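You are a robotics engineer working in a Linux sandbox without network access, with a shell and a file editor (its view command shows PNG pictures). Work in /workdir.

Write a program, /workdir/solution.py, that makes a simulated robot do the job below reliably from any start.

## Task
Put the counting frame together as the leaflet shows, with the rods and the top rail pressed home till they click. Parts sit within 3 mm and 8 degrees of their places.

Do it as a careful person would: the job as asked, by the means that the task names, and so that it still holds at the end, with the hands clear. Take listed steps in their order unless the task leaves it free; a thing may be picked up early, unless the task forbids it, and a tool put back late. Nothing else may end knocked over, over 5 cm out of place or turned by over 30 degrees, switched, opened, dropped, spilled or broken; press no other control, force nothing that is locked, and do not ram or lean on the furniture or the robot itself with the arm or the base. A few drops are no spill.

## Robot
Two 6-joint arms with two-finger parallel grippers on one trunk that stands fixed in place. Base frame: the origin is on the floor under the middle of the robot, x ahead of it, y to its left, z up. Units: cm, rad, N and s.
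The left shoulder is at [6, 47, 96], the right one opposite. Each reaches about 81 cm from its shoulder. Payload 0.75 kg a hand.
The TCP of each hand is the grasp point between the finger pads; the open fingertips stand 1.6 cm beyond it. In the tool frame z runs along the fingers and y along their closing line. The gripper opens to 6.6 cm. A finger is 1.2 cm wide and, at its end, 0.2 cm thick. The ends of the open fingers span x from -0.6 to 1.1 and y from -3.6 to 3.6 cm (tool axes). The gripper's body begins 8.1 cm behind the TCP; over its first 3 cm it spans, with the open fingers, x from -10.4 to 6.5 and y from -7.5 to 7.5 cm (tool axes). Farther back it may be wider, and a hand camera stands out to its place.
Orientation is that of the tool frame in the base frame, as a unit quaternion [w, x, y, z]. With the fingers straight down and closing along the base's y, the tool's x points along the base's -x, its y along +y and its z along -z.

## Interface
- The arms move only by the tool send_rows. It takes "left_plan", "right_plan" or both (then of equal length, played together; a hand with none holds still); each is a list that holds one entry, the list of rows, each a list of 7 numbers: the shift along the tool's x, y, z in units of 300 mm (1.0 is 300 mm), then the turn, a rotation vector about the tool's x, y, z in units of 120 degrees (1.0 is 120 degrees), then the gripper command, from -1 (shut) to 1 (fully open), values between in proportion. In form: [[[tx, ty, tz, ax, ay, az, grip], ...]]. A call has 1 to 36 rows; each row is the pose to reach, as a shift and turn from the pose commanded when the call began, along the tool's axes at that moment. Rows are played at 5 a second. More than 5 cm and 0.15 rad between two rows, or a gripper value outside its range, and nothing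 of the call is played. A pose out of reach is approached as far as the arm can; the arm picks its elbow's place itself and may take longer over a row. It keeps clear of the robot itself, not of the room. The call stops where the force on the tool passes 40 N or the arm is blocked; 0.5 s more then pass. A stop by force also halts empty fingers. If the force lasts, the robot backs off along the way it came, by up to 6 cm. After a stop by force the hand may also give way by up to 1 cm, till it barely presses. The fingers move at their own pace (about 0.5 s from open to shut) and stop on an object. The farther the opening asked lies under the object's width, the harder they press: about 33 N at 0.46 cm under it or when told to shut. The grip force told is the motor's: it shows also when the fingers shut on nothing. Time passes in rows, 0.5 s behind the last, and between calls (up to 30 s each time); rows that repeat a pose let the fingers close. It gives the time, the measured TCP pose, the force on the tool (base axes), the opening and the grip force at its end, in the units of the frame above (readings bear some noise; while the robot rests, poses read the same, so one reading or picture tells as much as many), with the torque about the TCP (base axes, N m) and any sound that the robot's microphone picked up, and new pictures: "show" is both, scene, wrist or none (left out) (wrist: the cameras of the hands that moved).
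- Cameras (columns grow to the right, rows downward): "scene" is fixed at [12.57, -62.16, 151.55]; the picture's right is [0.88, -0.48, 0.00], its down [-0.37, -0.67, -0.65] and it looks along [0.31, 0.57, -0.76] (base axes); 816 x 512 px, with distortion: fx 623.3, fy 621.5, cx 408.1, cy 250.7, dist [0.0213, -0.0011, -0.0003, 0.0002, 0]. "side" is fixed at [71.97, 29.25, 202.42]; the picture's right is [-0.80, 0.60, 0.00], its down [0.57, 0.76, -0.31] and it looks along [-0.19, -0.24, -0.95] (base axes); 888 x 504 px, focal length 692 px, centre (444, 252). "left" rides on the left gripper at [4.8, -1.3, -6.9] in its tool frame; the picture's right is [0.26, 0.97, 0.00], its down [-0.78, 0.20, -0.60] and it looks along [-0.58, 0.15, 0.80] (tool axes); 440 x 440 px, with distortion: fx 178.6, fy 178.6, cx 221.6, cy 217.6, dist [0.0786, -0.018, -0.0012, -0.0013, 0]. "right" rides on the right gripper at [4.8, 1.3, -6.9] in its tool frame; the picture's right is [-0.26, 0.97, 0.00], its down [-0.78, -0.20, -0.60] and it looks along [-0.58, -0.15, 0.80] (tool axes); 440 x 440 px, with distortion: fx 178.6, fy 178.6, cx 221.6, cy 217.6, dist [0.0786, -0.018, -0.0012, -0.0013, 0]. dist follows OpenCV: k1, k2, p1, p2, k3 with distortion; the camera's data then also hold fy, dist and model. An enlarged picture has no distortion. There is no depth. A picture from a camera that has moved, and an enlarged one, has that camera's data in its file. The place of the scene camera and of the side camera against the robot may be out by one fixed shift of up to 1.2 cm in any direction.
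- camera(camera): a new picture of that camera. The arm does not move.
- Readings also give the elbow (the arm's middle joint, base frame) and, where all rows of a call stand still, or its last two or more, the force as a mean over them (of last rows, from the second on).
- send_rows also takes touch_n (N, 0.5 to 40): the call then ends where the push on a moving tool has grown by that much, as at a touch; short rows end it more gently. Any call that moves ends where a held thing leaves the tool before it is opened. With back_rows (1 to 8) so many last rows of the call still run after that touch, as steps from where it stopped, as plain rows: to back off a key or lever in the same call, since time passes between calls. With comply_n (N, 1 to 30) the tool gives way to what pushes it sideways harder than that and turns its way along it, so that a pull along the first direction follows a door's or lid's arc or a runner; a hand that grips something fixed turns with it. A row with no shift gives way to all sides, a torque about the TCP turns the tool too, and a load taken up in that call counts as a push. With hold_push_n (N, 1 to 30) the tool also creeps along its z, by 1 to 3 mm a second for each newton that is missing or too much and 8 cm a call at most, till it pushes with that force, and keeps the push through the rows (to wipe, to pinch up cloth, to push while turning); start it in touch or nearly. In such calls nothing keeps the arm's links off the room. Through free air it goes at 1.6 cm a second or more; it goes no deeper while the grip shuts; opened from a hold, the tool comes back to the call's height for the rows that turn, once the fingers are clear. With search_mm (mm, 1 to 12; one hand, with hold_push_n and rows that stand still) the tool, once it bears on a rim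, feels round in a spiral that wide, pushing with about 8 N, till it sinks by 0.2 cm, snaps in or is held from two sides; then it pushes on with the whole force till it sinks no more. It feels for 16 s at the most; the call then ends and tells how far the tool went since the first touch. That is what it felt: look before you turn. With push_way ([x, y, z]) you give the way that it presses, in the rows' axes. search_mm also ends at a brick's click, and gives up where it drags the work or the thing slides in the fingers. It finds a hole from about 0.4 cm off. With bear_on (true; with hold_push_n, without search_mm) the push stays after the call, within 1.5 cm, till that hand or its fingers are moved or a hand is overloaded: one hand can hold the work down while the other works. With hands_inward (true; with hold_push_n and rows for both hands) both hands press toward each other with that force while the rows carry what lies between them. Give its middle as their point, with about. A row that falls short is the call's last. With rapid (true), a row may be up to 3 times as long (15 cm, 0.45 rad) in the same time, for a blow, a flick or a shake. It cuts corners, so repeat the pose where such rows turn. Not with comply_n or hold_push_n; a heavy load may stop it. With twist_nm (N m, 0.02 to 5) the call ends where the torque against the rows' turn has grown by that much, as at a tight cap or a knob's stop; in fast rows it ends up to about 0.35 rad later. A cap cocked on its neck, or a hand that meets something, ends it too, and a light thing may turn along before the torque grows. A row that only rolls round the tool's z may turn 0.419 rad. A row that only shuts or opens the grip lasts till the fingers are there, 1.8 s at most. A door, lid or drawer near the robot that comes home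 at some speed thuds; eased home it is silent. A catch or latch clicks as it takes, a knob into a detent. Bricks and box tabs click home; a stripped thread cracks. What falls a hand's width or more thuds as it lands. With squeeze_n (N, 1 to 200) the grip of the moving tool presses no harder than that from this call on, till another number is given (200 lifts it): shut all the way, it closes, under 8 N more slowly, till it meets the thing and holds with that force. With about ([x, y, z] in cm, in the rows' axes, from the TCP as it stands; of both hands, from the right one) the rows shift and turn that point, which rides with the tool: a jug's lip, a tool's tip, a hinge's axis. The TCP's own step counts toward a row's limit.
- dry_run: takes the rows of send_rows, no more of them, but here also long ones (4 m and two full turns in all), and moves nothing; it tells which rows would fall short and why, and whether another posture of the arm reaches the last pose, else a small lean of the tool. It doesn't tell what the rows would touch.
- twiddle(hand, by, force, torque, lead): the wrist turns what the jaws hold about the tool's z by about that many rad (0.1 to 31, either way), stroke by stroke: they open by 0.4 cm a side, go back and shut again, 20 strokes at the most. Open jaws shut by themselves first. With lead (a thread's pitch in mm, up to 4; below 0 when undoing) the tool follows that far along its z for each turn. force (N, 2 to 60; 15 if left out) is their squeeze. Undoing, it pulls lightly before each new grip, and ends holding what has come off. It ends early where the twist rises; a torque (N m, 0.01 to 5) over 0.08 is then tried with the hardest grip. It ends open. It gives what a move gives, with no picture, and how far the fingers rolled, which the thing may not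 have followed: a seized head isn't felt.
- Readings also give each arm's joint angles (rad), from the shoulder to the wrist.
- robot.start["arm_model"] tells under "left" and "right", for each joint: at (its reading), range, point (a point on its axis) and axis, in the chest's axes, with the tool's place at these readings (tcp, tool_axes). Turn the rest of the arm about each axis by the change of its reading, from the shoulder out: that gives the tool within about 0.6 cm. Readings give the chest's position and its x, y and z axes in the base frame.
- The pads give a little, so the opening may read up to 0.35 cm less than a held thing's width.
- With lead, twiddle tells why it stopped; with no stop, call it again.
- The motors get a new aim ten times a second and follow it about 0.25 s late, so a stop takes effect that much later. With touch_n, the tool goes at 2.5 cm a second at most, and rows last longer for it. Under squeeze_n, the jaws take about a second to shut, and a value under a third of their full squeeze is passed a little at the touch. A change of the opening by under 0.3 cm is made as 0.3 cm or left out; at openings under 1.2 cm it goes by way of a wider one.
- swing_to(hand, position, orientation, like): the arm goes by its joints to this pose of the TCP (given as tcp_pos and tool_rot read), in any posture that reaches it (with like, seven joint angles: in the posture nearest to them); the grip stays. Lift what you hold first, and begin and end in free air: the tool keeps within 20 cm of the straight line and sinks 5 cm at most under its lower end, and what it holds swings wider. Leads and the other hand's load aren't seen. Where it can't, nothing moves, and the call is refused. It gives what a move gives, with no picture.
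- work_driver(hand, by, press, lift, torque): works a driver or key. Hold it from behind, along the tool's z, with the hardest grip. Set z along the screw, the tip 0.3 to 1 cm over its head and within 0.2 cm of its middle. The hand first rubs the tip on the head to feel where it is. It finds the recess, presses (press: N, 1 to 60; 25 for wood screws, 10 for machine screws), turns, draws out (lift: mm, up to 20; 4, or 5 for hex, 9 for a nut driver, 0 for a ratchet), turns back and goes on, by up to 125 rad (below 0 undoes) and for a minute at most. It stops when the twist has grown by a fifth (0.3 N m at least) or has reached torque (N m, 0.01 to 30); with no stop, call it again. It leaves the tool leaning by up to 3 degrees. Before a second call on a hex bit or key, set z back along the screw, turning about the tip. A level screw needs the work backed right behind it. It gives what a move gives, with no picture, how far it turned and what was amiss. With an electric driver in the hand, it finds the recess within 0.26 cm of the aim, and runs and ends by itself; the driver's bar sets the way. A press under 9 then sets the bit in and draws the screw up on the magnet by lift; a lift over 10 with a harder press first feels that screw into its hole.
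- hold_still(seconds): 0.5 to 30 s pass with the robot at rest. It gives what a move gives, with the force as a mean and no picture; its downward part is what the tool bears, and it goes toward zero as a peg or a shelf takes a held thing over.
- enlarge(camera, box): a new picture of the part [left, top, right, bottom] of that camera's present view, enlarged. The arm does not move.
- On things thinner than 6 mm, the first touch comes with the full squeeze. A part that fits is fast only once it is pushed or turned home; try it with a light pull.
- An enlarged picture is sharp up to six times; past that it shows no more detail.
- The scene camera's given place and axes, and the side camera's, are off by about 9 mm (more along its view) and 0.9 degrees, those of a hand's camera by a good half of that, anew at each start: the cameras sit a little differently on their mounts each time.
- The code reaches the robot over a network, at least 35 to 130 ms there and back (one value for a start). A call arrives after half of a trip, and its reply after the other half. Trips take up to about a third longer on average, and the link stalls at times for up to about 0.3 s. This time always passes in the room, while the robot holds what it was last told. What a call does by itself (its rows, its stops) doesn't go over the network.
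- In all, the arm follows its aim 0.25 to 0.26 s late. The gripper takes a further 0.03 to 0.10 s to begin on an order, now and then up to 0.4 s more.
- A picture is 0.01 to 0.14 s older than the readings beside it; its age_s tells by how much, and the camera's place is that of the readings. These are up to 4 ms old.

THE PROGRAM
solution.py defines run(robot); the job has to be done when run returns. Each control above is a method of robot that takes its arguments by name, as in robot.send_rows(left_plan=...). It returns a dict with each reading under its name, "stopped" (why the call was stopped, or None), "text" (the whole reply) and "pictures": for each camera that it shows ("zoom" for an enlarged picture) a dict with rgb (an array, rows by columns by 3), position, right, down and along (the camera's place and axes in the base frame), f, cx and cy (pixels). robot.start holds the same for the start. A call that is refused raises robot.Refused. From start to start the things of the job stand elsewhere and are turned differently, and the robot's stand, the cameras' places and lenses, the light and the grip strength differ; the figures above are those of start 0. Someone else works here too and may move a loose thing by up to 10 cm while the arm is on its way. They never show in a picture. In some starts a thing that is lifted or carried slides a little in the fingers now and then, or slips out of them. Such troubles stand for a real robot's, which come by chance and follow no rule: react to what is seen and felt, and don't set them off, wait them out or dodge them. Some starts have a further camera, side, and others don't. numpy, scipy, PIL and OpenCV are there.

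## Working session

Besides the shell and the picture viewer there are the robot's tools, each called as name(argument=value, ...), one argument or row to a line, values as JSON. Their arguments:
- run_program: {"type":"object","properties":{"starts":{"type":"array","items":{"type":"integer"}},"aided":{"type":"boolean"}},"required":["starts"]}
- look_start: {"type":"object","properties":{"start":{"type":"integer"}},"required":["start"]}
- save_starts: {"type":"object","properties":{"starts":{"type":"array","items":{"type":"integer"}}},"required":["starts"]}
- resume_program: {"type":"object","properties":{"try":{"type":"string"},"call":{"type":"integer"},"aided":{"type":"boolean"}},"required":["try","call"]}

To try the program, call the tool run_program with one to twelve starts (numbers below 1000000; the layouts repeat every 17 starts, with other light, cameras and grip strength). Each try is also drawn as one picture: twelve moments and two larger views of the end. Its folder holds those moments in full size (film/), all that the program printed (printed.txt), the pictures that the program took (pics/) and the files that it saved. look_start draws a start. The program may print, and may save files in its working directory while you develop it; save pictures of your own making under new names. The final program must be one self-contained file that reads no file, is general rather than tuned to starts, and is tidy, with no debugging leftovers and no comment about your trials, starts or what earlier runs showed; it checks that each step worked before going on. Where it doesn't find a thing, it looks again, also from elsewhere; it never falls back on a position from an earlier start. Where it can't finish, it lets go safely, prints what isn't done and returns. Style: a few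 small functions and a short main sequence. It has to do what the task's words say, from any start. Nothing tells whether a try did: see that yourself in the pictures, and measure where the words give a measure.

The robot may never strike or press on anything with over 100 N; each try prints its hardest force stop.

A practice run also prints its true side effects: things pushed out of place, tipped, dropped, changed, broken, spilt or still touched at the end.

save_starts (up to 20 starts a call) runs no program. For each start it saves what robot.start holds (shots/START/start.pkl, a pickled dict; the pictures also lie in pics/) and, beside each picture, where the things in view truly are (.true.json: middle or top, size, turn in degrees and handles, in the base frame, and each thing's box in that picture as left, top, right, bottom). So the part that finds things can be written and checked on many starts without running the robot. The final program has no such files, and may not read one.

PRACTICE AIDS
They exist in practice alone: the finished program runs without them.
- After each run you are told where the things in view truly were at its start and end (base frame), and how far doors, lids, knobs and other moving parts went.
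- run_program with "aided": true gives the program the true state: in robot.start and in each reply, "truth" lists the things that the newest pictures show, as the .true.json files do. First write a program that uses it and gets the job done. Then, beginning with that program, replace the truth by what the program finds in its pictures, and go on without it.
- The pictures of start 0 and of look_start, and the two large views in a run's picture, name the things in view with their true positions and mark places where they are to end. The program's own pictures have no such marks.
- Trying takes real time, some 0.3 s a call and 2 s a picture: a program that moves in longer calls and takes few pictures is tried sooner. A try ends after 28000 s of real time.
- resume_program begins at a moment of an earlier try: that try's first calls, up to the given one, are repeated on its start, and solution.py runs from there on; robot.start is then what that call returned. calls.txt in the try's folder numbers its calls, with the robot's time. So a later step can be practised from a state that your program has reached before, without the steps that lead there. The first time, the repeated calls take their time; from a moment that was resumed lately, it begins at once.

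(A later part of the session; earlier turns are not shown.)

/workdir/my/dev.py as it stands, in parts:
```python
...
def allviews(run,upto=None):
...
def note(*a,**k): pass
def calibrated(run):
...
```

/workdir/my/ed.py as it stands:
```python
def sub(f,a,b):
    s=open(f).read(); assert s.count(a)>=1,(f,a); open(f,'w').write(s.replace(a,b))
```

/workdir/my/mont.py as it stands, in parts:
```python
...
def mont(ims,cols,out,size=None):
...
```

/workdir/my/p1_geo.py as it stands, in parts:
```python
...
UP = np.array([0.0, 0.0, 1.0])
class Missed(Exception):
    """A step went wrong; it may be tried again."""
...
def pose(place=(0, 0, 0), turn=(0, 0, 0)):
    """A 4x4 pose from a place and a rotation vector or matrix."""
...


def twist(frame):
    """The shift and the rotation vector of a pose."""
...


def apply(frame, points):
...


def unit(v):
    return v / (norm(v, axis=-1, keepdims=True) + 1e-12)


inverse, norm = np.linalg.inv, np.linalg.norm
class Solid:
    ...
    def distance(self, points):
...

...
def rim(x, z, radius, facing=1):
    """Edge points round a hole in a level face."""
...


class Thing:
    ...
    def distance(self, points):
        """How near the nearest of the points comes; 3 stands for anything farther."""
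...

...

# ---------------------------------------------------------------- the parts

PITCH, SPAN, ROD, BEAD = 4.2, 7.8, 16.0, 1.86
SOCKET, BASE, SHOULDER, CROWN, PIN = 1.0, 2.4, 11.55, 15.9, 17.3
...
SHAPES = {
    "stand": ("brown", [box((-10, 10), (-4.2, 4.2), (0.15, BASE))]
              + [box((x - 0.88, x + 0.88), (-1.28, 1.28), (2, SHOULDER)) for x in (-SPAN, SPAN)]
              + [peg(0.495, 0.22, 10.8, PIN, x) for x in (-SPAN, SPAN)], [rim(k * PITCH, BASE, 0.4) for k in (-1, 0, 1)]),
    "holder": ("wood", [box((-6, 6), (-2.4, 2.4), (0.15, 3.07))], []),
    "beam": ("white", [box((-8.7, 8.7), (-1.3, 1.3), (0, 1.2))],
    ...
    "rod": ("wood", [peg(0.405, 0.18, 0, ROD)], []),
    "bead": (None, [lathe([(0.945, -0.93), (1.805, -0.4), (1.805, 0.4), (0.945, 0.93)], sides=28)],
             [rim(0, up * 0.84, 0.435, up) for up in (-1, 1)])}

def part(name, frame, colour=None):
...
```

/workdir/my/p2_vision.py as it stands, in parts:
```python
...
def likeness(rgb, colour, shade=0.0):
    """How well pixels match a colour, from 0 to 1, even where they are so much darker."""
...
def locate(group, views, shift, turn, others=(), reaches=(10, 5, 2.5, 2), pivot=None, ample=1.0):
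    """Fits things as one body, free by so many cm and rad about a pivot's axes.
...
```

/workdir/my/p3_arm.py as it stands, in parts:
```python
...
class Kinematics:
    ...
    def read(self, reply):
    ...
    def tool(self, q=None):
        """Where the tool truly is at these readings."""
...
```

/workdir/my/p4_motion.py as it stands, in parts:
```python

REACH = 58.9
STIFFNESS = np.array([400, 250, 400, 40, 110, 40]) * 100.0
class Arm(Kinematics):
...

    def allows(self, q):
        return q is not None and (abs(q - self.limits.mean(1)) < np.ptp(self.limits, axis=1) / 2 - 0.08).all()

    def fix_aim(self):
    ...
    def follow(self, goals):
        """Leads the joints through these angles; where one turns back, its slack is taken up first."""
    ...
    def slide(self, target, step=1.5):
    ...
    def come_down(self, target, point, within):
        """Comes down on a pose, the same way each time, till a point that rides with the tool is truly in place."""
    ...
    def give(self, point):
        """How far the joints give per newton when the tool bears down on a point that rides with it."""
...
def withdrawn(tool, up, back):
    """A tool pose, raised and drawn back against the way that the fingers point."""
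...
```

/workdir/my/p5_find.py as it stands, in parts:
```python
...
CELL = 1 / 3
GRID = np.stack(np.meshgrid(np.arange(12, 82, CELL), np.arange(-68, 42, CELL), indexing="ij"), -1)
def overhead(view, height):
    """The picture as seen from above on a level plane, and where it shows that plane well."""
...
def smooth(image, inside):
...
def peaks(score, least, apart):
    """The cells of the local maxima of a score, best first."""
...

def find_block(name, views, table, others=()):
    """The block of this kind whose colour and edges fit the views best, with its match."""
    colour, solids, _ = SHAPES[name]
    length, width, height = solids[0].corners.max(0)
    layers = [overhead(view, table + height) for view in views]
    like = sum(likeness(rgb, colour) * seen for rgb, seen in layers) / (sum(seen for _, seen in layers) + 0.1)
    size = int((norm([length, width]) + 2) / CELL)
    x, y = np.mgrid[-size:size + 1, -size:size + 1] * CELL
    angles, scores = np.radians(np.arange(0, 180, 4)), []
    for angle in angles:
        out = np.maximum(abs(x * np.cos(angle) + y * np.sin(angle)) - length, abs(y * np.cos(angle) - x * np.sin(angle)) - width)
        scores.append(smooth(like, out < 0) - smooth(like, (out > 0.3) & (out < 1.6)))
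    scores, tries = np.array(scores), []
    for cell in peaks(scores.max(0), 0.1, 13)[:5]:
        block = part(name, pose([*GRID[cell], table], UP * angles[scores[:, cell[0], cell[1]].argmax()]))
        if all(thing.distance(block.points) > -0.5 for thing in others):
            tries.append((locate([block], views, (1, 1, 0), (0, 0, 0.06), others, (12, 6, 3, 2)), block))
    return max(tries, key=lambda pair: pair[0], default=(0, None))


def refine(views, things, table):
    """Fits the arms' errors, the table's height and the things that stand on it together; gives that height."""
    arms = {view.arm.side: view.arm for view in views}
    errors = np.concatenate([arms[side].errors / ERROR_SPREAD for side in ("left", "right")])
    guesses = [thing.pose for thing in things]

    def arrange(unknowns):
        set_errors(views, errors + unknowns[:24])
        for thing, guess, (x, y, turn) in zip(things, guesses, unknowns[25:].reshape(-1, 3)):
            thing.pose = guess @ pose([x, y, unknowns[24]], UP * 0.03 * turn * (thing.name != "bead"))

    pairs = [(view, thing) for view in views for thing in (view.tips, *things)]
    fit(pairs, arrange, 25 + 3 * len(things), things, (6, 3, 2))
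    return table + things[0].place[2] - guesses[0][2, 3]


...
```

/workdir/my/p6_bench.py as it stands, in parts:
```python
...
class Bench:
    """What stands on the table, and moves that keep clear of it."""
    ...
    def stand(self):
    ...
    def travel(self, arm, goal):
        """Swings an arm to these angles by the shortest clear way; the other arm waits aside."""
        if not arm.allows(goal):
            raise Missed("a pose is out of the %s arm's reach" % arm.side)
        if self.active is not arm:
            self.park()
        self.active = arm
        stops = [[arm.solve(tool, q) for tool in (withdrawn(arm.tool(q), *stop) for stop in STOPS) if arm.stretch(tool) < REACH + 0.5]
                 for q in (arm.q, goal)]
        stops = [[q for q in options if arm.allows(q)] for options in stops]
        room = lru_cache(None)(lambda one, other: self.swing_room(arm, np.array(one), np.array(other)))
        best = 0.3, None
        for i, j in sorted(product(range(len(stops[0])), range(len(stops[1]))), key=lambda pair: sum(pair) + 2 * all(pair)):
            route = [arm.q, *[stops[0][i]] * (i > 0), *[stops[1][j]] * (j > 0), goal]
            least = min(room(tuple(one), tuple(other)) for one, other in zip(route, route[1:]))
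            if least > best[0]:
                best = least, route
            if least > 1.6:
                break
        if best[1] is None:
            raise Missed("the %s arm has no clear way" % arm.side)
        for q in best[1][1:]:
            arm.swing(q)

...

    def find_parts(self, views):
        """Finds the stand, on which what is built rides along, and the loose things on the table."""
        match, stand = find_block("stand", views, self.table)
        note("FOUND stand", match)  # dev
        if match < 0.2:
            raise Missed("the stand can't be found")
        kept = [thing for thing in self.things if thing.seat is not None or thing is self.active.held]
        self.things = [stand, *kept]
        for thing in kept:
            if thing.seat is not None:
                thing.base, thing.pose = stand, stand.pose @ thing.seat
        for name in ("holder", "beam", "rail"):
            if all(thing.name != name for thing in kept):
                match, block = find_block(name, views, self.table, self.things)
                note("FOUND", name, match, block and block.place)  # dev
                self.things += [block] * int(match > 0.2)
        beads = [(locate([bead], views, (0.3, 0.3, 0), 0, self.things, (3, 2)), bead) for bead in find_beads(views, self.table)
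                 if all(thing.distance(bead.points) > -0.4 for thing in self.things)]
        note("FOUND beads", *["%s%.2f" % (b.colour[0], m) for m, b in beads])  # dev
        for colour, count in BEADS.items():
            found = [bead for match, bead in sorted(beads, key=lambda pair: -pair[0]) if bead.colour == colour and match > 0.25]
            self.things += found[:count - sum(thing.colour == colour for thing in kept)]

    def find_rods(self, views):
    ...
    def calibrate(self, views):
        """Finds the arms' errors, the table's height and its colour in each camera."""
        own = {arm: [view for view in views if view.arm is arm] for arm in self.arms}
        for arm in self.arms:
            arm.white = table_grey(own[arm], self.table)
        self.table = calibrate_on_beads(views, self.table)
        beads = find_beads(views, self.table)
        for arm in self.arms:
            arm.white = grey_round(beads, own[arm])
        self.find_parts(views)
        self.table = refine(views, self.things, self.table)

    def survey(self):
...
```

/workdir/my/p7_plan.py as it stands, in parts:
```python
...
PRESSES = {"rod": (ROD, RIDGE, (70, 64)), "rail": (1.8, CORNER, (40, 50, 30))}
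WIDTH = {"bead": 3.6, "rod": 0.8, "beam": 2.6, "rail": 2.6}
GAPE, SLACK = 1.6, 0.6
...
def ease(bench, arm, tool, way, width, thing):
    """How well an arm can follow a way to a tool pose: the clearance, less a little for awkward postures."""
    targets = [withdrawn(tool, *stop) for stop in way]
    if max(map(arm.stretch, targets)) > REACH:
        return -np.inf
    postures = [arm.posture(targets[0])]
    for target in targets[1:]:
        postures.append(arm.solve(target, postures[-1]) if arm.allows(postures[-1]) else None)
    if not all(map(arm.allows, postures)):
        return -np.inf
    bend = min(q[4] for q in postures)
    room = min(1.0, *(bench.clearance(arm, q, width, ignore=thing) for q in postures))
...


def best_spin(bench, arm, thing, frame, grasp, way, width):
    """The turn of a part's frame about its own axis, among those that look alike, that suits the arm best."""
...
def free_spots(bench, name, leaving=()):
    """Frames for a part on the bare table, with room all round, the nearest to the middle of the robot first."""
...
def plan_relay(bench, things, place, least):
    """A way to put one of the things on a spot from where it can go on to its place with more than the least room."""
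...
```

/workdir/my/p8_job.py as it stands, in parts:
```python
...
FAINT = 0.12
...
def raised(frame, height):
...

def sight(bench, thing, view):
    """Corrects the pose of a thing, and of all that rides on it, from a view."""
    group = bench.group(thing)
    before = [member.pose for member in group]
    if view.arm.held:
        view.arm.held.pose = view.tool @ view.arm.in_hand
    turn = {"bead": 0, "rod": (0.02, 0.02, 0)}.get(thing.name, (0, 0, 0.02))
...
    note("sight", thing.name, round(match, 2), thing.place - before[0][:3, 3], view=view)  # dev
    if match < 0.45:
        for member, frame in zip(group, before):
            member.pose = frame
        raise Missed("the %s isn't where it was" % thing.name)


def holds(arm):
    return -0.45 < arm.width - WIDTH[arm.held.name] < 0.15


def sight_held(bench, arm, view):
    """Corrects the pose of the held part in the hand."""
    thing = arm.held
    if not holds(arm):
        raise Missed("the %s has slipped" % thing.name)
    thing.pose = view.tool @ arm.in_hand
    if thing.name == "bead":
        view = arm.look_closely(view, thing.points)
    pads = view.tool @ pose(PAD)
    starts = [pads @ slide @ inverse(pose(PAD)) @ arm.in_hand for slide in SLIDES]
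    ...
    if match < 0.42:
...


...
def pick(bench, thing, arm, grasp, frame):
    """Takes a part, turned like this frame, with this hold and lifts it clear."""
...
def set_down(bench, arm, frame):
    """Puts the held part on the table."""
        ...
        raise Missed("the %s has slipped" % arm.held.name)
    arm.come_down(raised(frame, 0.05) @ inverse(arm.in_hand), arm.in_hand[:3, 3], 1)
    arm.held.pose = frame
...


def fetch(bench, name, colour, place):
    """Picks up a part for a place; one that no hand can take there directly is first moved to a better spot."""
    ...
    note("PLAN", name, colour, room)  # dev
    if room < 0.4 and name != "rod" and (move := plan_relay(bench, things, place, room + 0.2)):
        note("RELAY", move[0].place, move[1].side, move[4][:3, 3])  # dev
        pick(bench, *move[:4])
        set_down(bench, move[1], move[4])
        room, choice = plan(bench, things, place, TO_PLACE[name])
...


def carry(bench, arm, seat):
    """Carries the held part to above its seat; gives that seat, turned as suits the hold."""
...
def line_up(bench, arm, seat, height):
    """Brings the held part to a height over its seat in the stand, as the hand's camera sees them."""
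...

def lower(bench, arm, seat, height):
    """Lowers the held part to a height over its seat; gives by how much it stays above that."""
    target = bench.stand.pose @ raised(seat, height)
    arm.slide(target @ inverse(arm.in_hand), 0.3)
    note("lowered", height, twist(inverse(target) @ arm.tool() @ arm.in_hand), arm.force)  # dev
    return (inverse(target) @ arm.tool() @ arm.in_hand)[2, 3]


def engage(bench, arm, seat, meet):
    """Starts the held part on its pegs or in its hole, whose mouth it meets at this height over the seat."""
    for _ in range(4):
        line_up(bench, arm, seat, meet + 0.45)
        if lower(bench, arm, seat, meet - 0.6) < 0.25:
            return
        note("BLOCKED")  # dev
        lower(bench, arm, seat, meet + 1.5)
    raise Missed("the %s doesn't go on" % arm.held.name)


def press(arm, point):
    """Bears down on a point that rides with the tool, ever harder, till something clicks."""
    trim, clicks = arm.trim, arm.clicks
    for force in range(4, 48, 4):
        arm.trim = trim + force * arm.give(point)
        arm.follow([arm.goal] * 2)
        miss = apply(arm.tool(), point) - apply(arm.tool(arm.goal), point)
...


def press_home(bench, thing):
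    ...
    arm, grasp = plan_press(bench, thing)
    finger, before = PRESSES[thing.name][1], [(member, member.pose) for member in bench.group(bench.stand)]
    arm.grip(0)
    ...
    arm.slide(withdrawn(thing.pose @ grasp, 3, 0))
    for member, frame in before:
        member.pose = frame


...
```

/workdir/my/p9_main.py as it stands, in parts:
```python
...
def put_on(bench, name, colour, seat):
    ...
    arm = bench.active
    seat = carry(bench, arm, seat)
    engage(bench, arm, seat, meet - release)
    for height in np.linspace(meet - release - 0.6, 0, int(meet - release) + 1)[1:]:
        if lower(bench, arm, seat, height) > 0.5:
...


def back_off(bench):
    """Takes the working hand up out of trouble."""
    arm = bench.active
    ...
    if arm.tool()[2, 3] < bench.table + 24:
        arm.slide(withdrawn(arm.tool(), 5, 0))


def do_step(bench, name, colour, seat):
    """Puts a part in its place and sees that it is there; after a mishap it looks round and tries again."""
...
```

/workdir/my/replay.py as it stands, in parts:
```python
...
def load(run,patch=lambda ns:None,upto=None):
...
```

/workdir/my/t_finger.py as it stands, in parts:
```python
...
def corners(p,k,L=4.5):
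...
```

```bash
cd /workdir/my; cat > t_true.py <<'E'
from dev import *
def things_at(R,i):
    T=R.log[i-1][2]['truth'];return T['things'] if isinstance(T,dict) else T
for run in sys.argv[1:]:
    R,arms,V,tz,_=calibrated(run);print(run)
    for g in pickle.load(open(f'/tmp/grab_{run}.pkl','rb')):
        T=[part(n,p,c) for n,c,p,s in g['things']];held=T[g['held']]
        if held.name!='bead': continue
        ids=[i for i in sorted(V) if g['i0']<i<=g['i1']];out=[]
        seat=T[0].pose@g['seat'];tip0=apply(T[0].pose,np.r_[g['seat'][:2,3],SOCKET+ROD])
        for i in (ids[-4],ids[-2]):
            tr=things_at(R,i);st=[t for t in tr if 'stand' in t['name']];b=max((t for t in tr if 'bead' in t['name']),key=lambda t:t['centre'][2])
            if not st: out.append('nostand');continue
            st=st[0];S=pose([*st['centre'][:2],73],UP*np.radians(st['yaw']%180));tip=apply(S,np.r_[g['seat'][:2,3],SOCKET+ROD])
            est=apply(V[i].tool,g['in_hand'][:3,3])-tip0;tru=b['centre']-tip
            out.append((seat[:3,:3].T@(tru-est)).round(2))
        a=arms[g['side']];end=seat[:3,:3].T@(apply(a.tool(g['q']),g['in_hand'][:3,3])-tip0)
        print(g['i1'],'z %.2f'%g['z'],'true-est',*out,'end',end.round(2),'tilt',b['tilt'],st['tilt'],'inhand',g['in_hand'][:3,3].round(2))
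E
python t_true.py 017_start2 017_start5 > /tmp/a.txt & python t_true.py 017_start3 017_start1; wait; cat /tmp/a.txt; grep -E "^\[(24[0-9])\]" ../runs/017_start5/log.txt | cut -c1-120
```

```text
017_start3
161 z -0.03 true-est [ 0.14 -0.11 -0.05] [ 0.1  -0.1  -0.03] end [-0.07 -0.05  1.36] tilt 1 0 inhand [0.72 0.04 0.65]
191 z -0.06 true-est [ 0.08 -0.04 -0.03] [ 0.06 -0.09  0.06] end [-0.04 -0.02  1.29] tilt 1 0 inhand [0.55 0.03 0.75]
220 z 0.02 true-est [ 0.04 -0.07 -0.1 ] [ 0.09  0.02 -0.05] end [0.07 0.05 1.31] tilt 1 0 inhand [0.55 0.04 0.76]
248 z 0.33 true-est [ 0.11 -0.09 -0.07] [ 0.15 -0.07 -0.08] end [0.03 0.07 1.48] tilt 1 0 inhand [0.64 0.04 0.85]
258 z -0.11 true-est [ 0.11 -0.08 -0.03] [ 0.07 -0.08 -0.05] end [0.05 0.01 1.4 ] tilt 1 0 inhand [0.64 0.04 0.85]
287 z 0.19 true-est [-0.01 -0.05  0.05] [ 0.03 -0.05  0.05] end [-0.05  0.02  1.26] tilt 0 0 inhand [0.56 0.02 0.84]
316 z 0.05 true-est [ 0.06  0.01 -0.04] [ 0.04 -0.04 -0.09] end [-0.03 -0.03  1.51] tilt 1 0 inhand [0.55 0.03 0.81]
360 z 0.36 true-est [ 0.21 -0.1  -0.03] [ 0.16 -0.09 -0.08] end [ 0.01 -0.05  1.36] tilt 1 0 inhand [0.59 0.02 0.77]
372 z -0.17 true-est [ 0.2  -0.1  -0.02] [ 0.2  -0.08 -0.01] end [-0.04  0.01  1.45] tilt 0 0 inhand [0.59 0.02 0.76]
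416 z -0.01 true-est [0.08 0.01 0.05] [ 0.06 -0.07  0.09] end [-0.07 -0.04  1.45] tilt 1 0 inhand [0.54 0.03 0.76]
464 z 0.07 true-est [ 0.09 -0.09 -0.04] [ 0.07 -0.06 -0.06] end [-0.09 -0.02  1.35] tilt 1 0 inhand [0.58 0.04 0.74]
512 z 0.41 true-est [ 0.17 -0.   -0.08] [ 0.13 -0.04 -0.02] end [ 0.05 -0.01  1.46] tilt 1 0 inhand [0.58 0.03 0.75]
522 z 0.37 true-est [ 0.1  -0.03 -0.07] [ 0.15 -0.09 -0.07] end [-0.05  0.02  1.36] tilt 1 0 inhand [0.58 0.03 0.74]
530 z 0.54 true-est [ 0.14 -0.02 -0.05] [ 0.11  0.   -0.05] end [ 0.1  -0.    1.51] tilt 0 0 inhand [0.58 0.03 0.74]
544 z 0.41 true-est [ 0.13 -0.06 -0.03] [ 0.12 -0.02 -0.03] end [-0.02 -0.04  1.61] tilt 0 0 inhand [0.58 0.03 0.74]
017_start1
164 z 0.24 true-est [0.03 0.   0.03] [-0.01  0.03 -0.02] end [ 0.05 -0.01  1.38] tilt 0 0 inhand [0.76 0.04 0.63]
193 z -0.02 true-est [ 0.05  0.01 -0.  ] [-0.04 -0.    0.02] end [0.04 0.02 1.33] tilt 0 0 inhand [0.86 0.03 0.65]
265 z 0.26 true-est [ 0.04  0.03 -0.05] [-0.06 -0.01  0.03] end [ 0.04 -0.    1.31] tilt 1 0 inhand [0.63 0.05 0.71]
273 z -0.06 true-est [-0.01 -0.03  0.03] [-0.02  0.03  0.01] end [ 0.02 -0.02  1.29] tilt 1 0 inhand [0.63 0.05 0.71]
302 z -0.08 true-est [ 0.02 -0.04 -0.01] [-0.01 -0.06  0.  ] end [-0.06  0.02  1.32] tilt 0 0 inhand [0.63 0.04 0.64]
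017_start2
173 z 0.35 true-est [ 0.12 -0.06 -0.12] [ 0.09 -0.05 -0.12] end [0.   0.07 1.34] tilt 1 0 inhand [0.77 0.02 0.76]
181 z 0.34 true-est [ 0.16 -0.11 -0.11] [ 0.07 -0.02 -0.08] end [0.01 0.06 1.36] tilt 1 0 inhand [0.77 0.01 0.76]
189 z 0.33 true-est [ 0.08 -0.12 -0.1 ] [ 0.2  -0.03 -0.15] end [-0.01 -0.01  1.35] tilt 1 0 inhand [0.73 0.02 0.79]
197 z 0.36 true-est [ 0.18 -0.07 -0.12] [ 0.12  0.01 -0.08] end [0.03 0.03 1.35] tilt 1 0 inhand [0.73 0.02 0.78]
239 z -0.11 true-est [ 0.11 -0.13 -0.06] [ 0.16 -0.15 -0.07] end [ 0.02 -0.01  1.33] tilt 1 0 inhand [0.75 0.02 0.77]
266 z -0.09 true-est [ 0.11 -0.07 -0.07] [ 0.05 -0.09 -0.1 ] end [-0.05  0.04  1.34] tilt 1 0 inhand [0.81 0.01 0.83]
294 z 0.10 true-est [ 0.08 -0.12 -0.15] [ 0.08 -0.14 -0.07] end [-0.04 -0.02  1.28] tilt 0 0 inhand [0.6  0.02 0.75]
323 z -0.11 true-est [ 0.13 -0.2  -0.1 ] [ 0.13 -0.16 -0.05] end [ 0.03 -0.03  1.36] tilt 1 0 inhand [0.67 0.01 0.57]
351 z -0.01 true-est [ 0.08 -0.11 -0.11] [ 0.08 -0.03 -0.05] end [-0.02 -0.01  1.31] tilt 1 0 inhand [0.6  0.01 0.76]
379 z 0.23 true-est [ 0.11 -0.03 -0.07] [ 0.07 -0.01 -0.05] end [-0.03  0.01  1.35] tilt 0 0 inhand [0.59 0.02 0.72]
408 z 0.13 true-est [0.13 0.03 0.02] [ 0.14  0.05 -0.03] end [ 0.05 -0.    1.4 ] tilt 1 0 inhand [ 0.66 -0.03  0.83]
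437 z 0.01 true-est [ 0.11  0.11 -0.02] [ 0.12  0.1  -0.03] end [-0.    0.04  1.26] tilt 0 0 inhand [ 0.43 -0.04  0.96]
481 z 0.30 true-est [ 0.04 -0.12 -0.07] [ 0.05 -0.11 -0.1 ] end [0.   0.07 1.43] tilt 1 0 inhand [0.5  0.02 0.69]
489 z 0.31 true-est [ 0.06 -0.09 -0.04] [ 0.1  -0.1  -0.08] end [0.05 0.03 1.4 ] tilt 1 0 inhand [0.5  0.01 0.69]
497 z 0.43 true-est [ 0.15 -0.16 -0.11] [ 0.1  -0.15 -0.09] end [0.04 0.08 1.38] tilt 1 0 inhand [0.5  0.01 0.69]
505 z 0.31 true-est [ 0.11 -0.16 -0.08] [ 0.14 -0.15 -0.02] end [-0.03 -0.02  1.39] tilt 1 0 inhand [0.5  0.01 0.69]
017_start5
185 z 0.02 true-est [ 0.13 -0.06 -0.07] [ 0.11 -0.08 -0.05] end [-0.03  0.08  1.33] tilt 0 0 inhand [0.68 0.04 0.55]
216 z 0.02 true-est [ 0.03  0.05 -0.05] [ 0.09 -0.04  0.02] end [-0.05  0.08  1.48] tilt 1 0 inhand [0.81 0.02 0.66]
246 z 0.60 true-est [ 0.12 -0.03 -0.07] [ 0.14  0.01 -0.01] end [ 0.06 -0.06  1.27] tilt 0 0 inhand [0.4  0.04 0.78]
254 z 0.59 true-est [ 0.1  -0.03 -0.04] [ 0.08  0.05 -0.05] end [-0.   -0.08  1.34] tilt 0 0 inhand [0.41 0.05 0.77]
265 z 0.59 true-est [ 0.06 -0.01 -0.02] [ 0.06 -0.04 -0.07] end [-0.05 -0.07  1.44] tilt 0 0 inhand [0.41 0.05 0.76]
274 z 0.41 true-est [ 0.06  0.02 -0.04] [ 0.05 -0.05 -0.  ] end [0.05 0.04 1.37] tilt 0 0 inhand [0.41 0.04 0.77]
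[241] held bead 0.75 [-0. -0.  0.  0. -0.  0.] 3.46 v64
[241] sight stand 0.77 [ 0.    0.04 -0.01] v65
[242] come_down [-0.16 -0.08 -0.35]
[243] come_down [ 0.09  0.1  -0.13]
[245] held bead 0.75 [-0.01 -0.01  0.02  0.   -0.   -0.  ] 3.46 v66
[245] sight stand 0.78 [-0.   -0.02 -0.02] v67
[246] come_down [ 0.06  0.06 -0.11]
[247] lowered 0.73 [ 0.21 -0.08  0.6   0.   -0.01 -0.  ] [ 8.4  1.4 11.5]
[247] BLOCKED
[248] lowered 2.83 [ 0.09 -0.16  0.17 -0.01 -0.    0.01] [ 6.6  2.8 -5. ]
[249] TRUE stand [57.6, -6.1, 81.6] 0
```

```bash
cd /workdir/my
cat > t_stand.py <<'E'
from dev import *
ims=[]
for run,i in(('017_start1',32),('017_start2',539),('017_start3',578),('017_start5',307)):
    R,arms,V,tz,things=calibrated(run);vs=[v for k,v in sorted(V.items()) if k<=i][-14:];true=things[0]
    layers=[overhead(v,tz+2.4) for v in vs];like=sum(likeness(r,'brown')*s for r,s in layers)/(sum(s for _,s in layers)+.1)
    m,b=find_block('stand',vs,tz);s=part('stand',true.pose)
    print(run,'%.2f'%m,twist(inverse(true.pose)@b.pose).round(2),'from true %.2f'%locate([s],vs,(1,1,0),(0,0,.06),(),(12,6,3,2)))
    im=cv2.cvtColor((like*255).clip(0,255).astype('u1'),8)
    for t,c in((true,(0,255,0)),(b,(255,0,255))):
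        p=(apply(t.pose,[[-10,-4.2,0],[10,-4.2,0],[10,4.2,0],[-10,4.2,0]])[:,:2]-GRID[0,0])/CELL;cv2.polylines(im,[p[:,::-1].astype('i4')],1,c)
    ims.append(cv2.resize(im[40:200,90:270][::-1,::-1],None,fx=2.5,fy=2.5))
mont(ims,2,'m.png')
E
python t_stand.py
```

```text
017_start1 0.48 [ 0. -0.  0.  0.  0.  0.] from true 0.48
017_start2 0.13 [-42.35  -7.06   0.     0.     0.    -1.39] from true 0.38
017_start3 0.17 [-20.96 -13.86   0.     0.     0.    -0.06] from true 0.42
017_start5 0.18 [-51.16  15.25   0.     0.     0.    -0.2 ] from true 0.47
```

View /workdir/my/m.png

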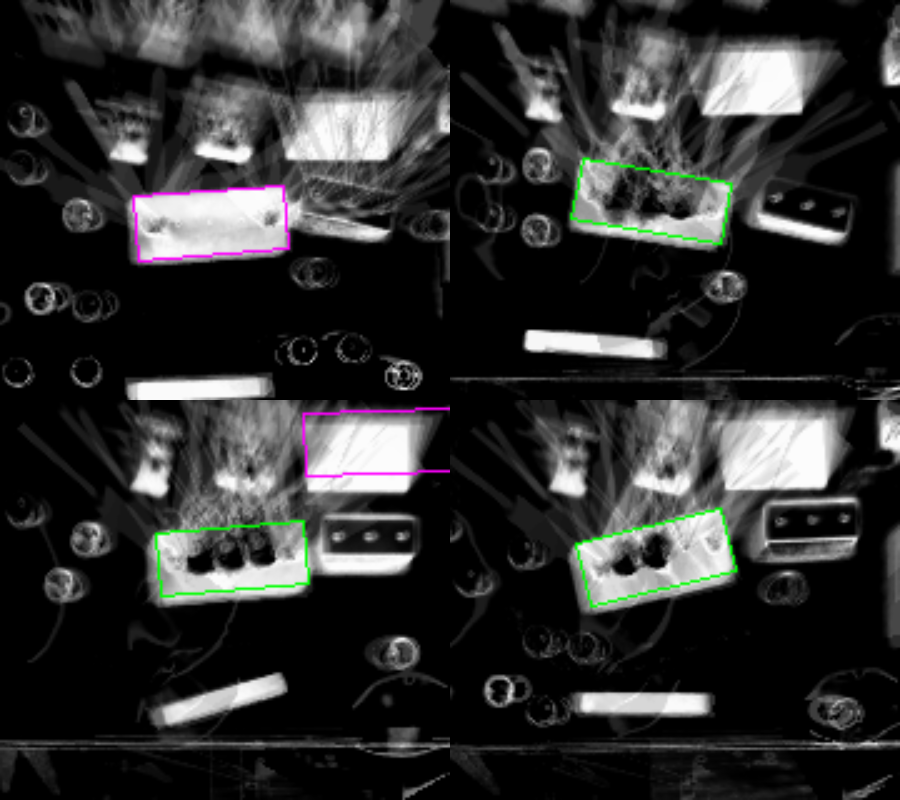

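```bash
cd /workdir/my; head -11 ../runs/017_start1/log.txt | cut -c1-140; python - <<'E'
from ed import sub
sub('p5_find.py','''            tries.append((locate([block], views, (1, 1, 0), (0, 0, 0.06), others, (12, 6, 3, 2)), block))
''','''            g = block.pose  # dev
            tries.append((locate([block], views, (1, 1, 0), (0, 0, 0.06), others, (12, 6, 3, 2)), block))
            note("   try", name, scores.max(0)[cell], g[:2, 3], tries[-1][0], block.place)  # dev
''')
E
cat > t_stand.py <<'E'
import dev
from dev import *
dev.note=lambda *a,**k:print(*[round(float(x),2) if isinstance(x,(float,np.floating)) else x for x in a]) if a[0]=='   try' and a[1]=='stand' else 0
for run,i in(('017_start2',539),('017_start3',578),('017_start5',307)):
    R,arms,V,tz,things=calibrated(run);vs=[v for k,v in sorted(V.items()) if k<=i][-14:];print(things[0].place);find_block('stand',vs,tz)
R,arms,V=allviews('017_start1',33);B=Bench(R);B.arms=[arms['right'],arms['left']];B.active=B.arms[0];B.calibrate(V);print(B.table,B.stand.place)
E
python t_stand.py
```

```text
[5] TRUE stand [49.4, -5.9, 81.6] 0
[32] FOUND stand 0.22
[32] FOUND holder 0.27 [ 49.71 -24.39  73.42]
[32] FOUND beam 0.4 [34.34 -5.63 73.42]
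[32] FOUND rail 0.19 [26.38 -4.28 73.42]
[32] FOUND beads y0.25 y0.30 r0.41 y0.38 y0.23 y0.50 y0.40 r0.42 y0.23 y0.14 y0.64 y0.65 y0.58 g0.47 y0.15 r0.69 y0.67
[32] FOUND rod 0.6
[32] FOUND rod 0.63
[32] FOUND rod 0.62
[32] survey 19 73.21 [48.85 -6.19 73.21]
[32] PLAN rod None 0.98
[51.836 -4.844 73.383]
   try stand 0.5 [ 67.667 -20.333] 0.12 [ 69.722 -19.682  73.383]
   try stand 0.47 [ 52.    -63.667] 0.08 [ 53.538 -67.23   73.383]
   try stand 0.43 [ 50.667 -46.667] 0.13 [ 51.796 -47.778  73.383]
   try stand 0.33 [ 45.333 -43.667] 0.1 [ 45.967 -44.597  73.383]
   try stand 0.33 [ 45.333 -46.667] 0.11 [ 46.217 -48.834  73.383]
[57.454 -8.98  73.027]
   try stand 0.44 [ 71. -28.] 0.17 [ 72.994 -28.725  73.027]
   try stand 0.44 [ 51.667 -58.   ] 0.16 [ 53.002 -58.118  73.027]
   try stand 0.43 [ 57.333 -63.667] 0.14 [ 59.734 -65.1    73.027]
   try stand 0.4 [ 75. -59.] 0.13 [ 73.134 -56.119  73.027]
   try stand 0.4 [ 74. -63.] 0.09 [ 73.891 -59.447  73.027]
[57.639 -5.458 72.915]
   try stand 0.44 [ 71.333 -23.333] 0.17 [ 73.333 -24.048  72.915]
   try stand 0.39 [ 53.333 -58.333] 0.18 [ 54.549 -58.754  72.915]
   try stand 0.39 [ 55.667 -46.   ] 0.16 [ 57.036 -47.607  72.915]
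   try stand 0.38 [ 57.667 -63.667] 0.13 [ 60.556 -66.765  72.915]
   try stand 0.37 [62.667 -9.667] 0.16 [64.4   -9.051 72.915]
   try stand 0.44 [48.    -4.667] 0.22 [49.357 -5.422 73.419]
   try stand 0.38 [ 60.    -24.667] 0.1 [ 60.675 -24.978  73.419]
   try stand 0.36 [ 38.667 -49.   ] 0.12 [ 39.204 -50.51   73.419]
   try stand 0.31 [26.    -4.333] 0.05 [26.031 -5.429 73.419]
   try stand 0.31 [ 44. -47.] 0.14 [ 44.763 -47.832  73.419]
73.20588730222336 [48.854 -6.188 73.206]
```

```bash
cd /workdir/my; python - <<'E'
from ed import sub
sub('p1_geo.py','16.0, 1.86','16.0, 1.9')
sub('p1_geo.py','[(0.945, -0.93), (1.805, -0.4), (1.805, 0.4), (0.945, 0.93)]','[(0.957, -0.95), (1.82, -0.406), (1.82, 0.406), (0.957, 0.95)]')
sub('p1_geo.py','rim(0, up * 0.84, 0.435, up)','rim(0, up * 0.86, 0.44, up)')
sub('p1_geo.py','''

# ---------------------------------------------------------------- the parts''','''

def move(group, frame):
    """Gives the first of some things a new pose; the others ride along."""
    motion = frame @ inverse(group[0].pose)
    for thing in group:
        thing.pose = motion @ thing.pose


# ---------------------------------------------------------------- the parts''')
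sub('p1_geo.py','''def unit(v):''','''def levelled(frame):
    return pose(frame[:3, 3], UP * np.arctan2(frame[1, 0], frame[0, 0]))


def unit(v):''')
# limits
sub('p4_motion.py','REACH = 58.9','REACH = 59.9')
sub('p4_motion.py','''    def allows(self, q):
        return q is not None and (abs(q - self.limits.mean(1)) < np.ptp(self.limits, axis=1) / 2 - 0.08).all()
''','''    def leeway(self, q):
        """How far the joints are from their limits."""
        return (np.ptp(self.limits, axis=1) / 2 - abs(q - self.limits.mean(1))).min()

    def allows(self, q):
        return q is not None and self.leeway(q) > 0.04
''')
sub('p6_bench.py','REACH + 0.5','REACH')
sub('p7_plan.py','''    bend = min(q[4] for q in postures)
''','''    bend, leeway, spare = min(q[4] for q in postures), min(map(arm.leeway, postures)), REACH - max(map(arm.stretch, targets))
''')
sub('p7_plan.py','''    return room - 4 * max(0, 0.3 - bend) - 0.1 * max(0, max(map(arm.stretch, targets)) - REACH + 2)''',
'''    return room - np.maximum(0, [0.3 - bend, 0.14 - leeway, 3 - spare, 1.2 - spare]) @ [4, 8, 0.1, 0.7]''')
# finding
s=open('p5_find.py').read()
a=s.index('def find_block');b=s.index('def refine')
s=s[:a]+'''def likely_places(name, views, table):
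    """Poses for a block in which its top has the right colour and its surroundings don't, the likeliest first."""
    colour, solids, _ = SHAPES[name]
    length, width, height = solids[0].corners.max(0)
    layers = [overhead(view, table + height) for view in views]
    like = sum(likeness(rgb, colour) * seen for rgb, seen in layers) / (sum(seen for _, seen in layers) + 0.1)
    size = int((norm([length, width]) + 2) / CELL)
    x, y = np.mgrid[-size:size + 1, -size:size + 1] * CELL
    angles, scores = np.radians(np.arange(0, 180, 4)), []
    for angle in angles:
        out = np.maximum(abs(x * np.cos(angle) + y * np.sin(angle)) - length, abs(y * np.cos(angle) - x * np.sin(angle)) - width)
        scores.append(smooth(like, out < 0) - smooth(like, (out > 0.3) & (out < 1.6)))
    scores = np.array(scores)
    return [pose([*GRID[cell], table], UP * angles[scores[:, cell[0], cell[1]].argmax()]) for cell in peaks(scores.max(0), 0.1, 13)]


def find_block(name, views, table, others, known):
    """The block of this kind whose edges fit the views best, with its match; it is sought first where it was known."""
    tries = [(0, None)]
    for frame in [levelled(thing.pose) for thing in known if thing.name == name] + likely_places(name, views, table)[:16]:
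        block = part(name, pose([*frame[:2, 3], table], frame[:3, :3]))
        if max(match for match, _ in tries) < 0.35 and all(thing.distance(block.points) > -0.5 for thing in others):
            tries.append((locate([block], views, (1, 1, 0), (0, 0, 0.06), others, (12, 12, 6, 3, 2)), block))
            note("   try", name, frame[:2, 3], tries[-1][0], block.place)  # dev
    return max(tries, key=lambda pair: pair[0])


'''+s[b:]
open('p5_find.py','w').write(s)
sub('p6_bench.py','''    def find_parts(self, views):''','''    def find_parts(self, views, least=0.25):''')
sub('p6_bench.py','''        match, stand = find_block("stand", views, self.table)
''','''        known = self.things
        match, stand = find_block("stand", views, self.table, [], known)
''')
sub('p6_bench.py','''        if match < 0.2:
            raise Missed("the stand''','''        if match < least:
            raise Missed("the stand''')
sub('p6_bench.py','''find_block(name, views, self.table, self.things)''','''find_block(name, views, self.table, self.things, known)''')
sub('p6_bench.py','int(match > 0.2)','int(match > least)')
sub('p6_bench.py','''        self.find_parts(views)
        self.table = refine(views, self.things, self.table)
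''','''        for least in (0.15, 0.25):
            self.find_parts(views, least)
            self.table = refine(views, self.things, self.table)
''')
# job
s=open('p8_job.py').read()
a=s.index('def sight(');b=s.index('def holds(')
s=s[:a]+'''def sight(bench, thing, view):
    """Corrects the pose of a thing, and of all that rides on it, from a view."""
    group, before = bench.group(thing), thing.pose
    if view.arm.held:
        view.arm.held.pose = view.tool @ view.arm.in_hand
    if thing is bench.stand:
        move(group, levelled(before))
    turn = {"bead": 0, "rod": (0.02, 0.02, 0), "stand": (0.008, 0.008, 0.02)}.get(thing.name, (0, 0, 0.02))
    match = locate(group, [view], (0.3, 0.3, 0.1), turn, bench.things, (16, 8, 4, 2, 2), ample=FAINT)
    note("sight", thing.name, round(match, 2), thing.place - before[:3, 3], *[thing.pose[:2, 2] * 100] * (thing.name == "stand"), view=view)  # dev
    if match < 0.45:
        move(group, before)
        raise Missed("the %s isn't where it was" % thing.name)


'''+s[b:]
a=s.index('def lower(');b=s.index('def press(')
s=s[:a]+'''def lower(bench, arm, seat, height):
    """Lowers the held part to a height over its seat, with a light push if it drags; gives by how much it stays above."""
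    target, trim = bench.stand.pose @ raised(seat, height), arm.trim
    arm.slide(target @ inverse(arm.in_hand), 0.3)
    note("lowered", height, twist(inverse(target) @ arm.tool() @ arm.in_hand), arm.force)  # dev
    if 0.25 < (inverse(target) @ arm.tool() @ arm.in_hand)[2, 3] < 0.55 and arm.held.name != "rod":
        for arm.trim in (trim + 6 * arm.give(arm.in_hand[:3, 3]), trim):
            arm.follow([arm.goal] * 2)
            note("  pushed", twist(inverse(target) @ arm.tool() @ arm.in_hand), arm.force)  # dev
    return (inverse(target) @ arm.tool() @ arm.in_hand)[2, 3]


def engage(bench, arm, seat, meet):
    """Starts the held part on its pegs or in its hole, which it meets at this height over the seat; gives the aim that did."""
    for offset in ((0, 0), (-0.17, 0), (0.17, 0), (0, 0.17), (0, -0.17), (-0.3, 0)):
        aim = seat @ pose([*offset, 0])
        line_up(bench, arm, aim, meet + 0.4)
        if lower(bench, arm, aim, meet - 0.6) < 0.28:
            return aim
        note("BLOCKED", offset)  # dev
        arm.slide(withdrawn(arm.tool(), 2, 0))
    raise Missed("the %s doesn't go on" % arm.held.name)


'''+s[b:]
open('p8_job.py','w').write(s)
sub('p8_job.py','''    finger, before = PRESSES[thing.name][1], [(member, member.pose) for member in bench.group(bench.stand)]''','''    finger, before = PRESSES[thing.name][1], bench.stand.pose''')
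sub('p8_job.py','''    for member, frame in before:
        member.pose = frame
''','''    move(bench.group(bench.stand), before)
''')
sub('p8_job.py','''(move := plan_relay(bench, things, place, room + 0.2)):
        note("RELAY", move[0].place, move[1].side, move[4][:3, 3])  # dev
        pick(bench, *move[:4])
        set_down(bench, move[1], move[4])''','''(relay := plan_relay(bench, things, place, room + 0.2)):
        note("RELAY", relay[0].place, relay[1].side, relay[4][:3, 3])  # dev
        pick(bench, *relay[:4])
        set_down(bench, relay[1], relay[4])''')
sub('p8_job.py','''    if not holds(arm):
        raise Missed("the %s has slipped" % arm.held.name)
    arm.come_down(raised(frame, 0.05)''','''    arm.come_down(raised(frame, 0.05)''')
sub('p8_job.py','''def fetch(''','''def put_aside(bench, arm):
    """Lays the held part on a free spot of the table."""
    thing = arm.held
    rest = pose([-7.5, 0, 0.7], [0, np.radians(75), 0]) if thing.name == "rod" else pose(UP * 0.5)
    options = (best_spin(bench, arm, thing, spot, rest @ inverse(arm.in_hand), [(4, 1), (0, 0)], WIDTH[thing.name] + SLACK)
               for spot in free_spots(bench, "beam" if thing.name == "rod" else thing.name, [thing]))
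    room, spot = max(options, key=lambda pair: min(pair[0], 0.5), default=(-np.inf, None))
    if room < -0.4:
        raise Missed("there is no room to put the %s down" % thing.name)
    set_down(bench, arm, spot @ rest)


def fetch(''')
sub('p9_main.py','''    seat = carry(bench, arm, seat)
    engage(bench, arm, seat, meet - release)
''','''    seat = engage(bench, arm, carry(bench, arm, seat), meet - release)
''')
sub('p9_main.py','''def back_off(bench):
    """Takes the working hand up out of trouble."""''','''def back_off(bench, keep):
    """Takes the working hand up out of trouble; it keeps its part only if told to and if it still holds it well."""''')
sub('p9_main.py','''        arm.slide(withdrawn(arm.tool(), 5, 0))
''','''        arm.slide(withdrawn(arm.tool(), 5, 0))
    if arm.held and not (keep and holds(arm)):
        put_aside(bench, arm)
''')
sub('p9_main.py','back_off(bench)\n','back_off(bench, keep=attempt % 2)\n')
E
cat > t_surv.py <<'E'
import dev
from dev import *
dev.note=lambda *a,**k:print(*[round(float(x),2) if isinstance(x,(float,np.floating)) else x for x in a if not isinstance(x,np.ndarray)],end='; ') if a[0].startswith('FOUND') else 0
for run in sys.argv[1:]:
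    t0=time.time();R,arms,V=allviews(run,34);V=V[:14];B=Bench(R);B.arms=[arms['right'],arms['left']];B.active=B.arms[0];B.calibrate(V);B.find_rods(V);print('\n==',run,len(B.things),round(B.table,2),B.stand.place,round(time.time()-t0))
E
python t_surv.py 017_start1 017_start2 > /tmp/a.txt & python t_surv.py 017_start3 016_start0; wait; cat /tmp/a.txt
```

```text
FOUND stand 0.47; FOUND holder 0.41; FOUND beam 0.52; FOUND rail 0.59; FOUND beads y0.45 y0.41 r0.51 r0.56 y0.48 y0.42 g0.48 y0.33 y0.47 y0.48 r0.58 y0.53 y0.50 y0.48 y0.48 y0.23 y0.11; FOUND stand 0.47; FOUND holder 0.41; FOUND beam 0.52; FOUND rail 0.59; FOUND beads y0.46 y0.40 r0.52 r0.57 y0.48 y0.42 g0.47 y0.34 y0.48 y0.48 r0.58 y0.52 y0.51 y0.49 y0.48 y0.22 y0.11; FOUND rod 0.55; FOUND rod 0.61; FOUND rod 0.63; 
== 017_start3 22 72.99 [57.481 -8.99  72.994] 35
FOUND stand 0.47; FOUND holder 0.46; FOUND beam 0.55; FOUND rail 0.56; FOUND beads y0.43 y0.38 g0.54 y0.42 y0.32 r0.50 r0.52 y0.40 y0.40 y0.30 y0.41 y0.43 y0.48 y0.48 r0.50 y0.16; FOUND stand 0.47; FOUND holder 0.47; FOUND beam 0.56; FOUND rail 0.57; FOUND beads y0.42 g0.55 y0.31 r0.51 y0.38 r0.53 y0.29 y0.43 y0.40 y0.41 y0.39 y0.39 y0.48 y0.44 r0.55 y0.16; FOUND rod 0.47; FOUND rod 0.53; FOUND rod 0.51; 
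== 016_start0 22 73.01 [56.92  -9.184 73.015] 38
FOUND stand 0.27; FOUND holder 0.25; FOUND beam 0.39; FOUND rail 0.19; FOUND beads y0.25 y0.30 r0.41 y0.35 y0.23 y0.46 y0.39 r0.42 y0.23 y0.15 y0.64 y0.66 y0.57 g0.47 y0.13 r0.70 y0.65; FOUND stand 0.48; FOUND holder 0.48; FOUND beam 0.66; FOUND rail 0.57; FOUND beads y0.40 y0.42 r0.59 y0.55 y0.36 y0.52 y0.52 y0.53 r0.59 y0.60 g0.62 y0.69 y0.63 y0.12 r0.67 y0.63; FOUND rod 0.6; FOUND rod 0.63; FOUND rod 0.63; 
== 017_start1 22 73.17 [48.885 -6.184 73.168] 39
FOUND stand 0.47; FOUND holder 0.43; FOUND beam 0.62; FOUND rail 0.49; FOUND beads r0.55 y0.40 y0.39 y0.40 y0.38 y0.33 r0.50 y0.27 r0.59 y0.48 y0.46 y0.51 y0.55 y0.50 y0.14 g0.60; FOUND stand 0.48; FOUND holder 0.43; FOUND beam 0.6; FOUND rail 0.49; FOUND beads r0.55 y0.40 y0.42 y0.38 y0.39 r0.50 r0.59 y0.33 y0.28 y0.48 y0.44 y0.50 y0.55 y0.52 g0.60 y0.16; FOUND rod 0.47; FOUND rod 0.55; FOUND rod 0.58; 
== 017_start2 22 73.35 [51.848 -4.835 73.352] 37
```

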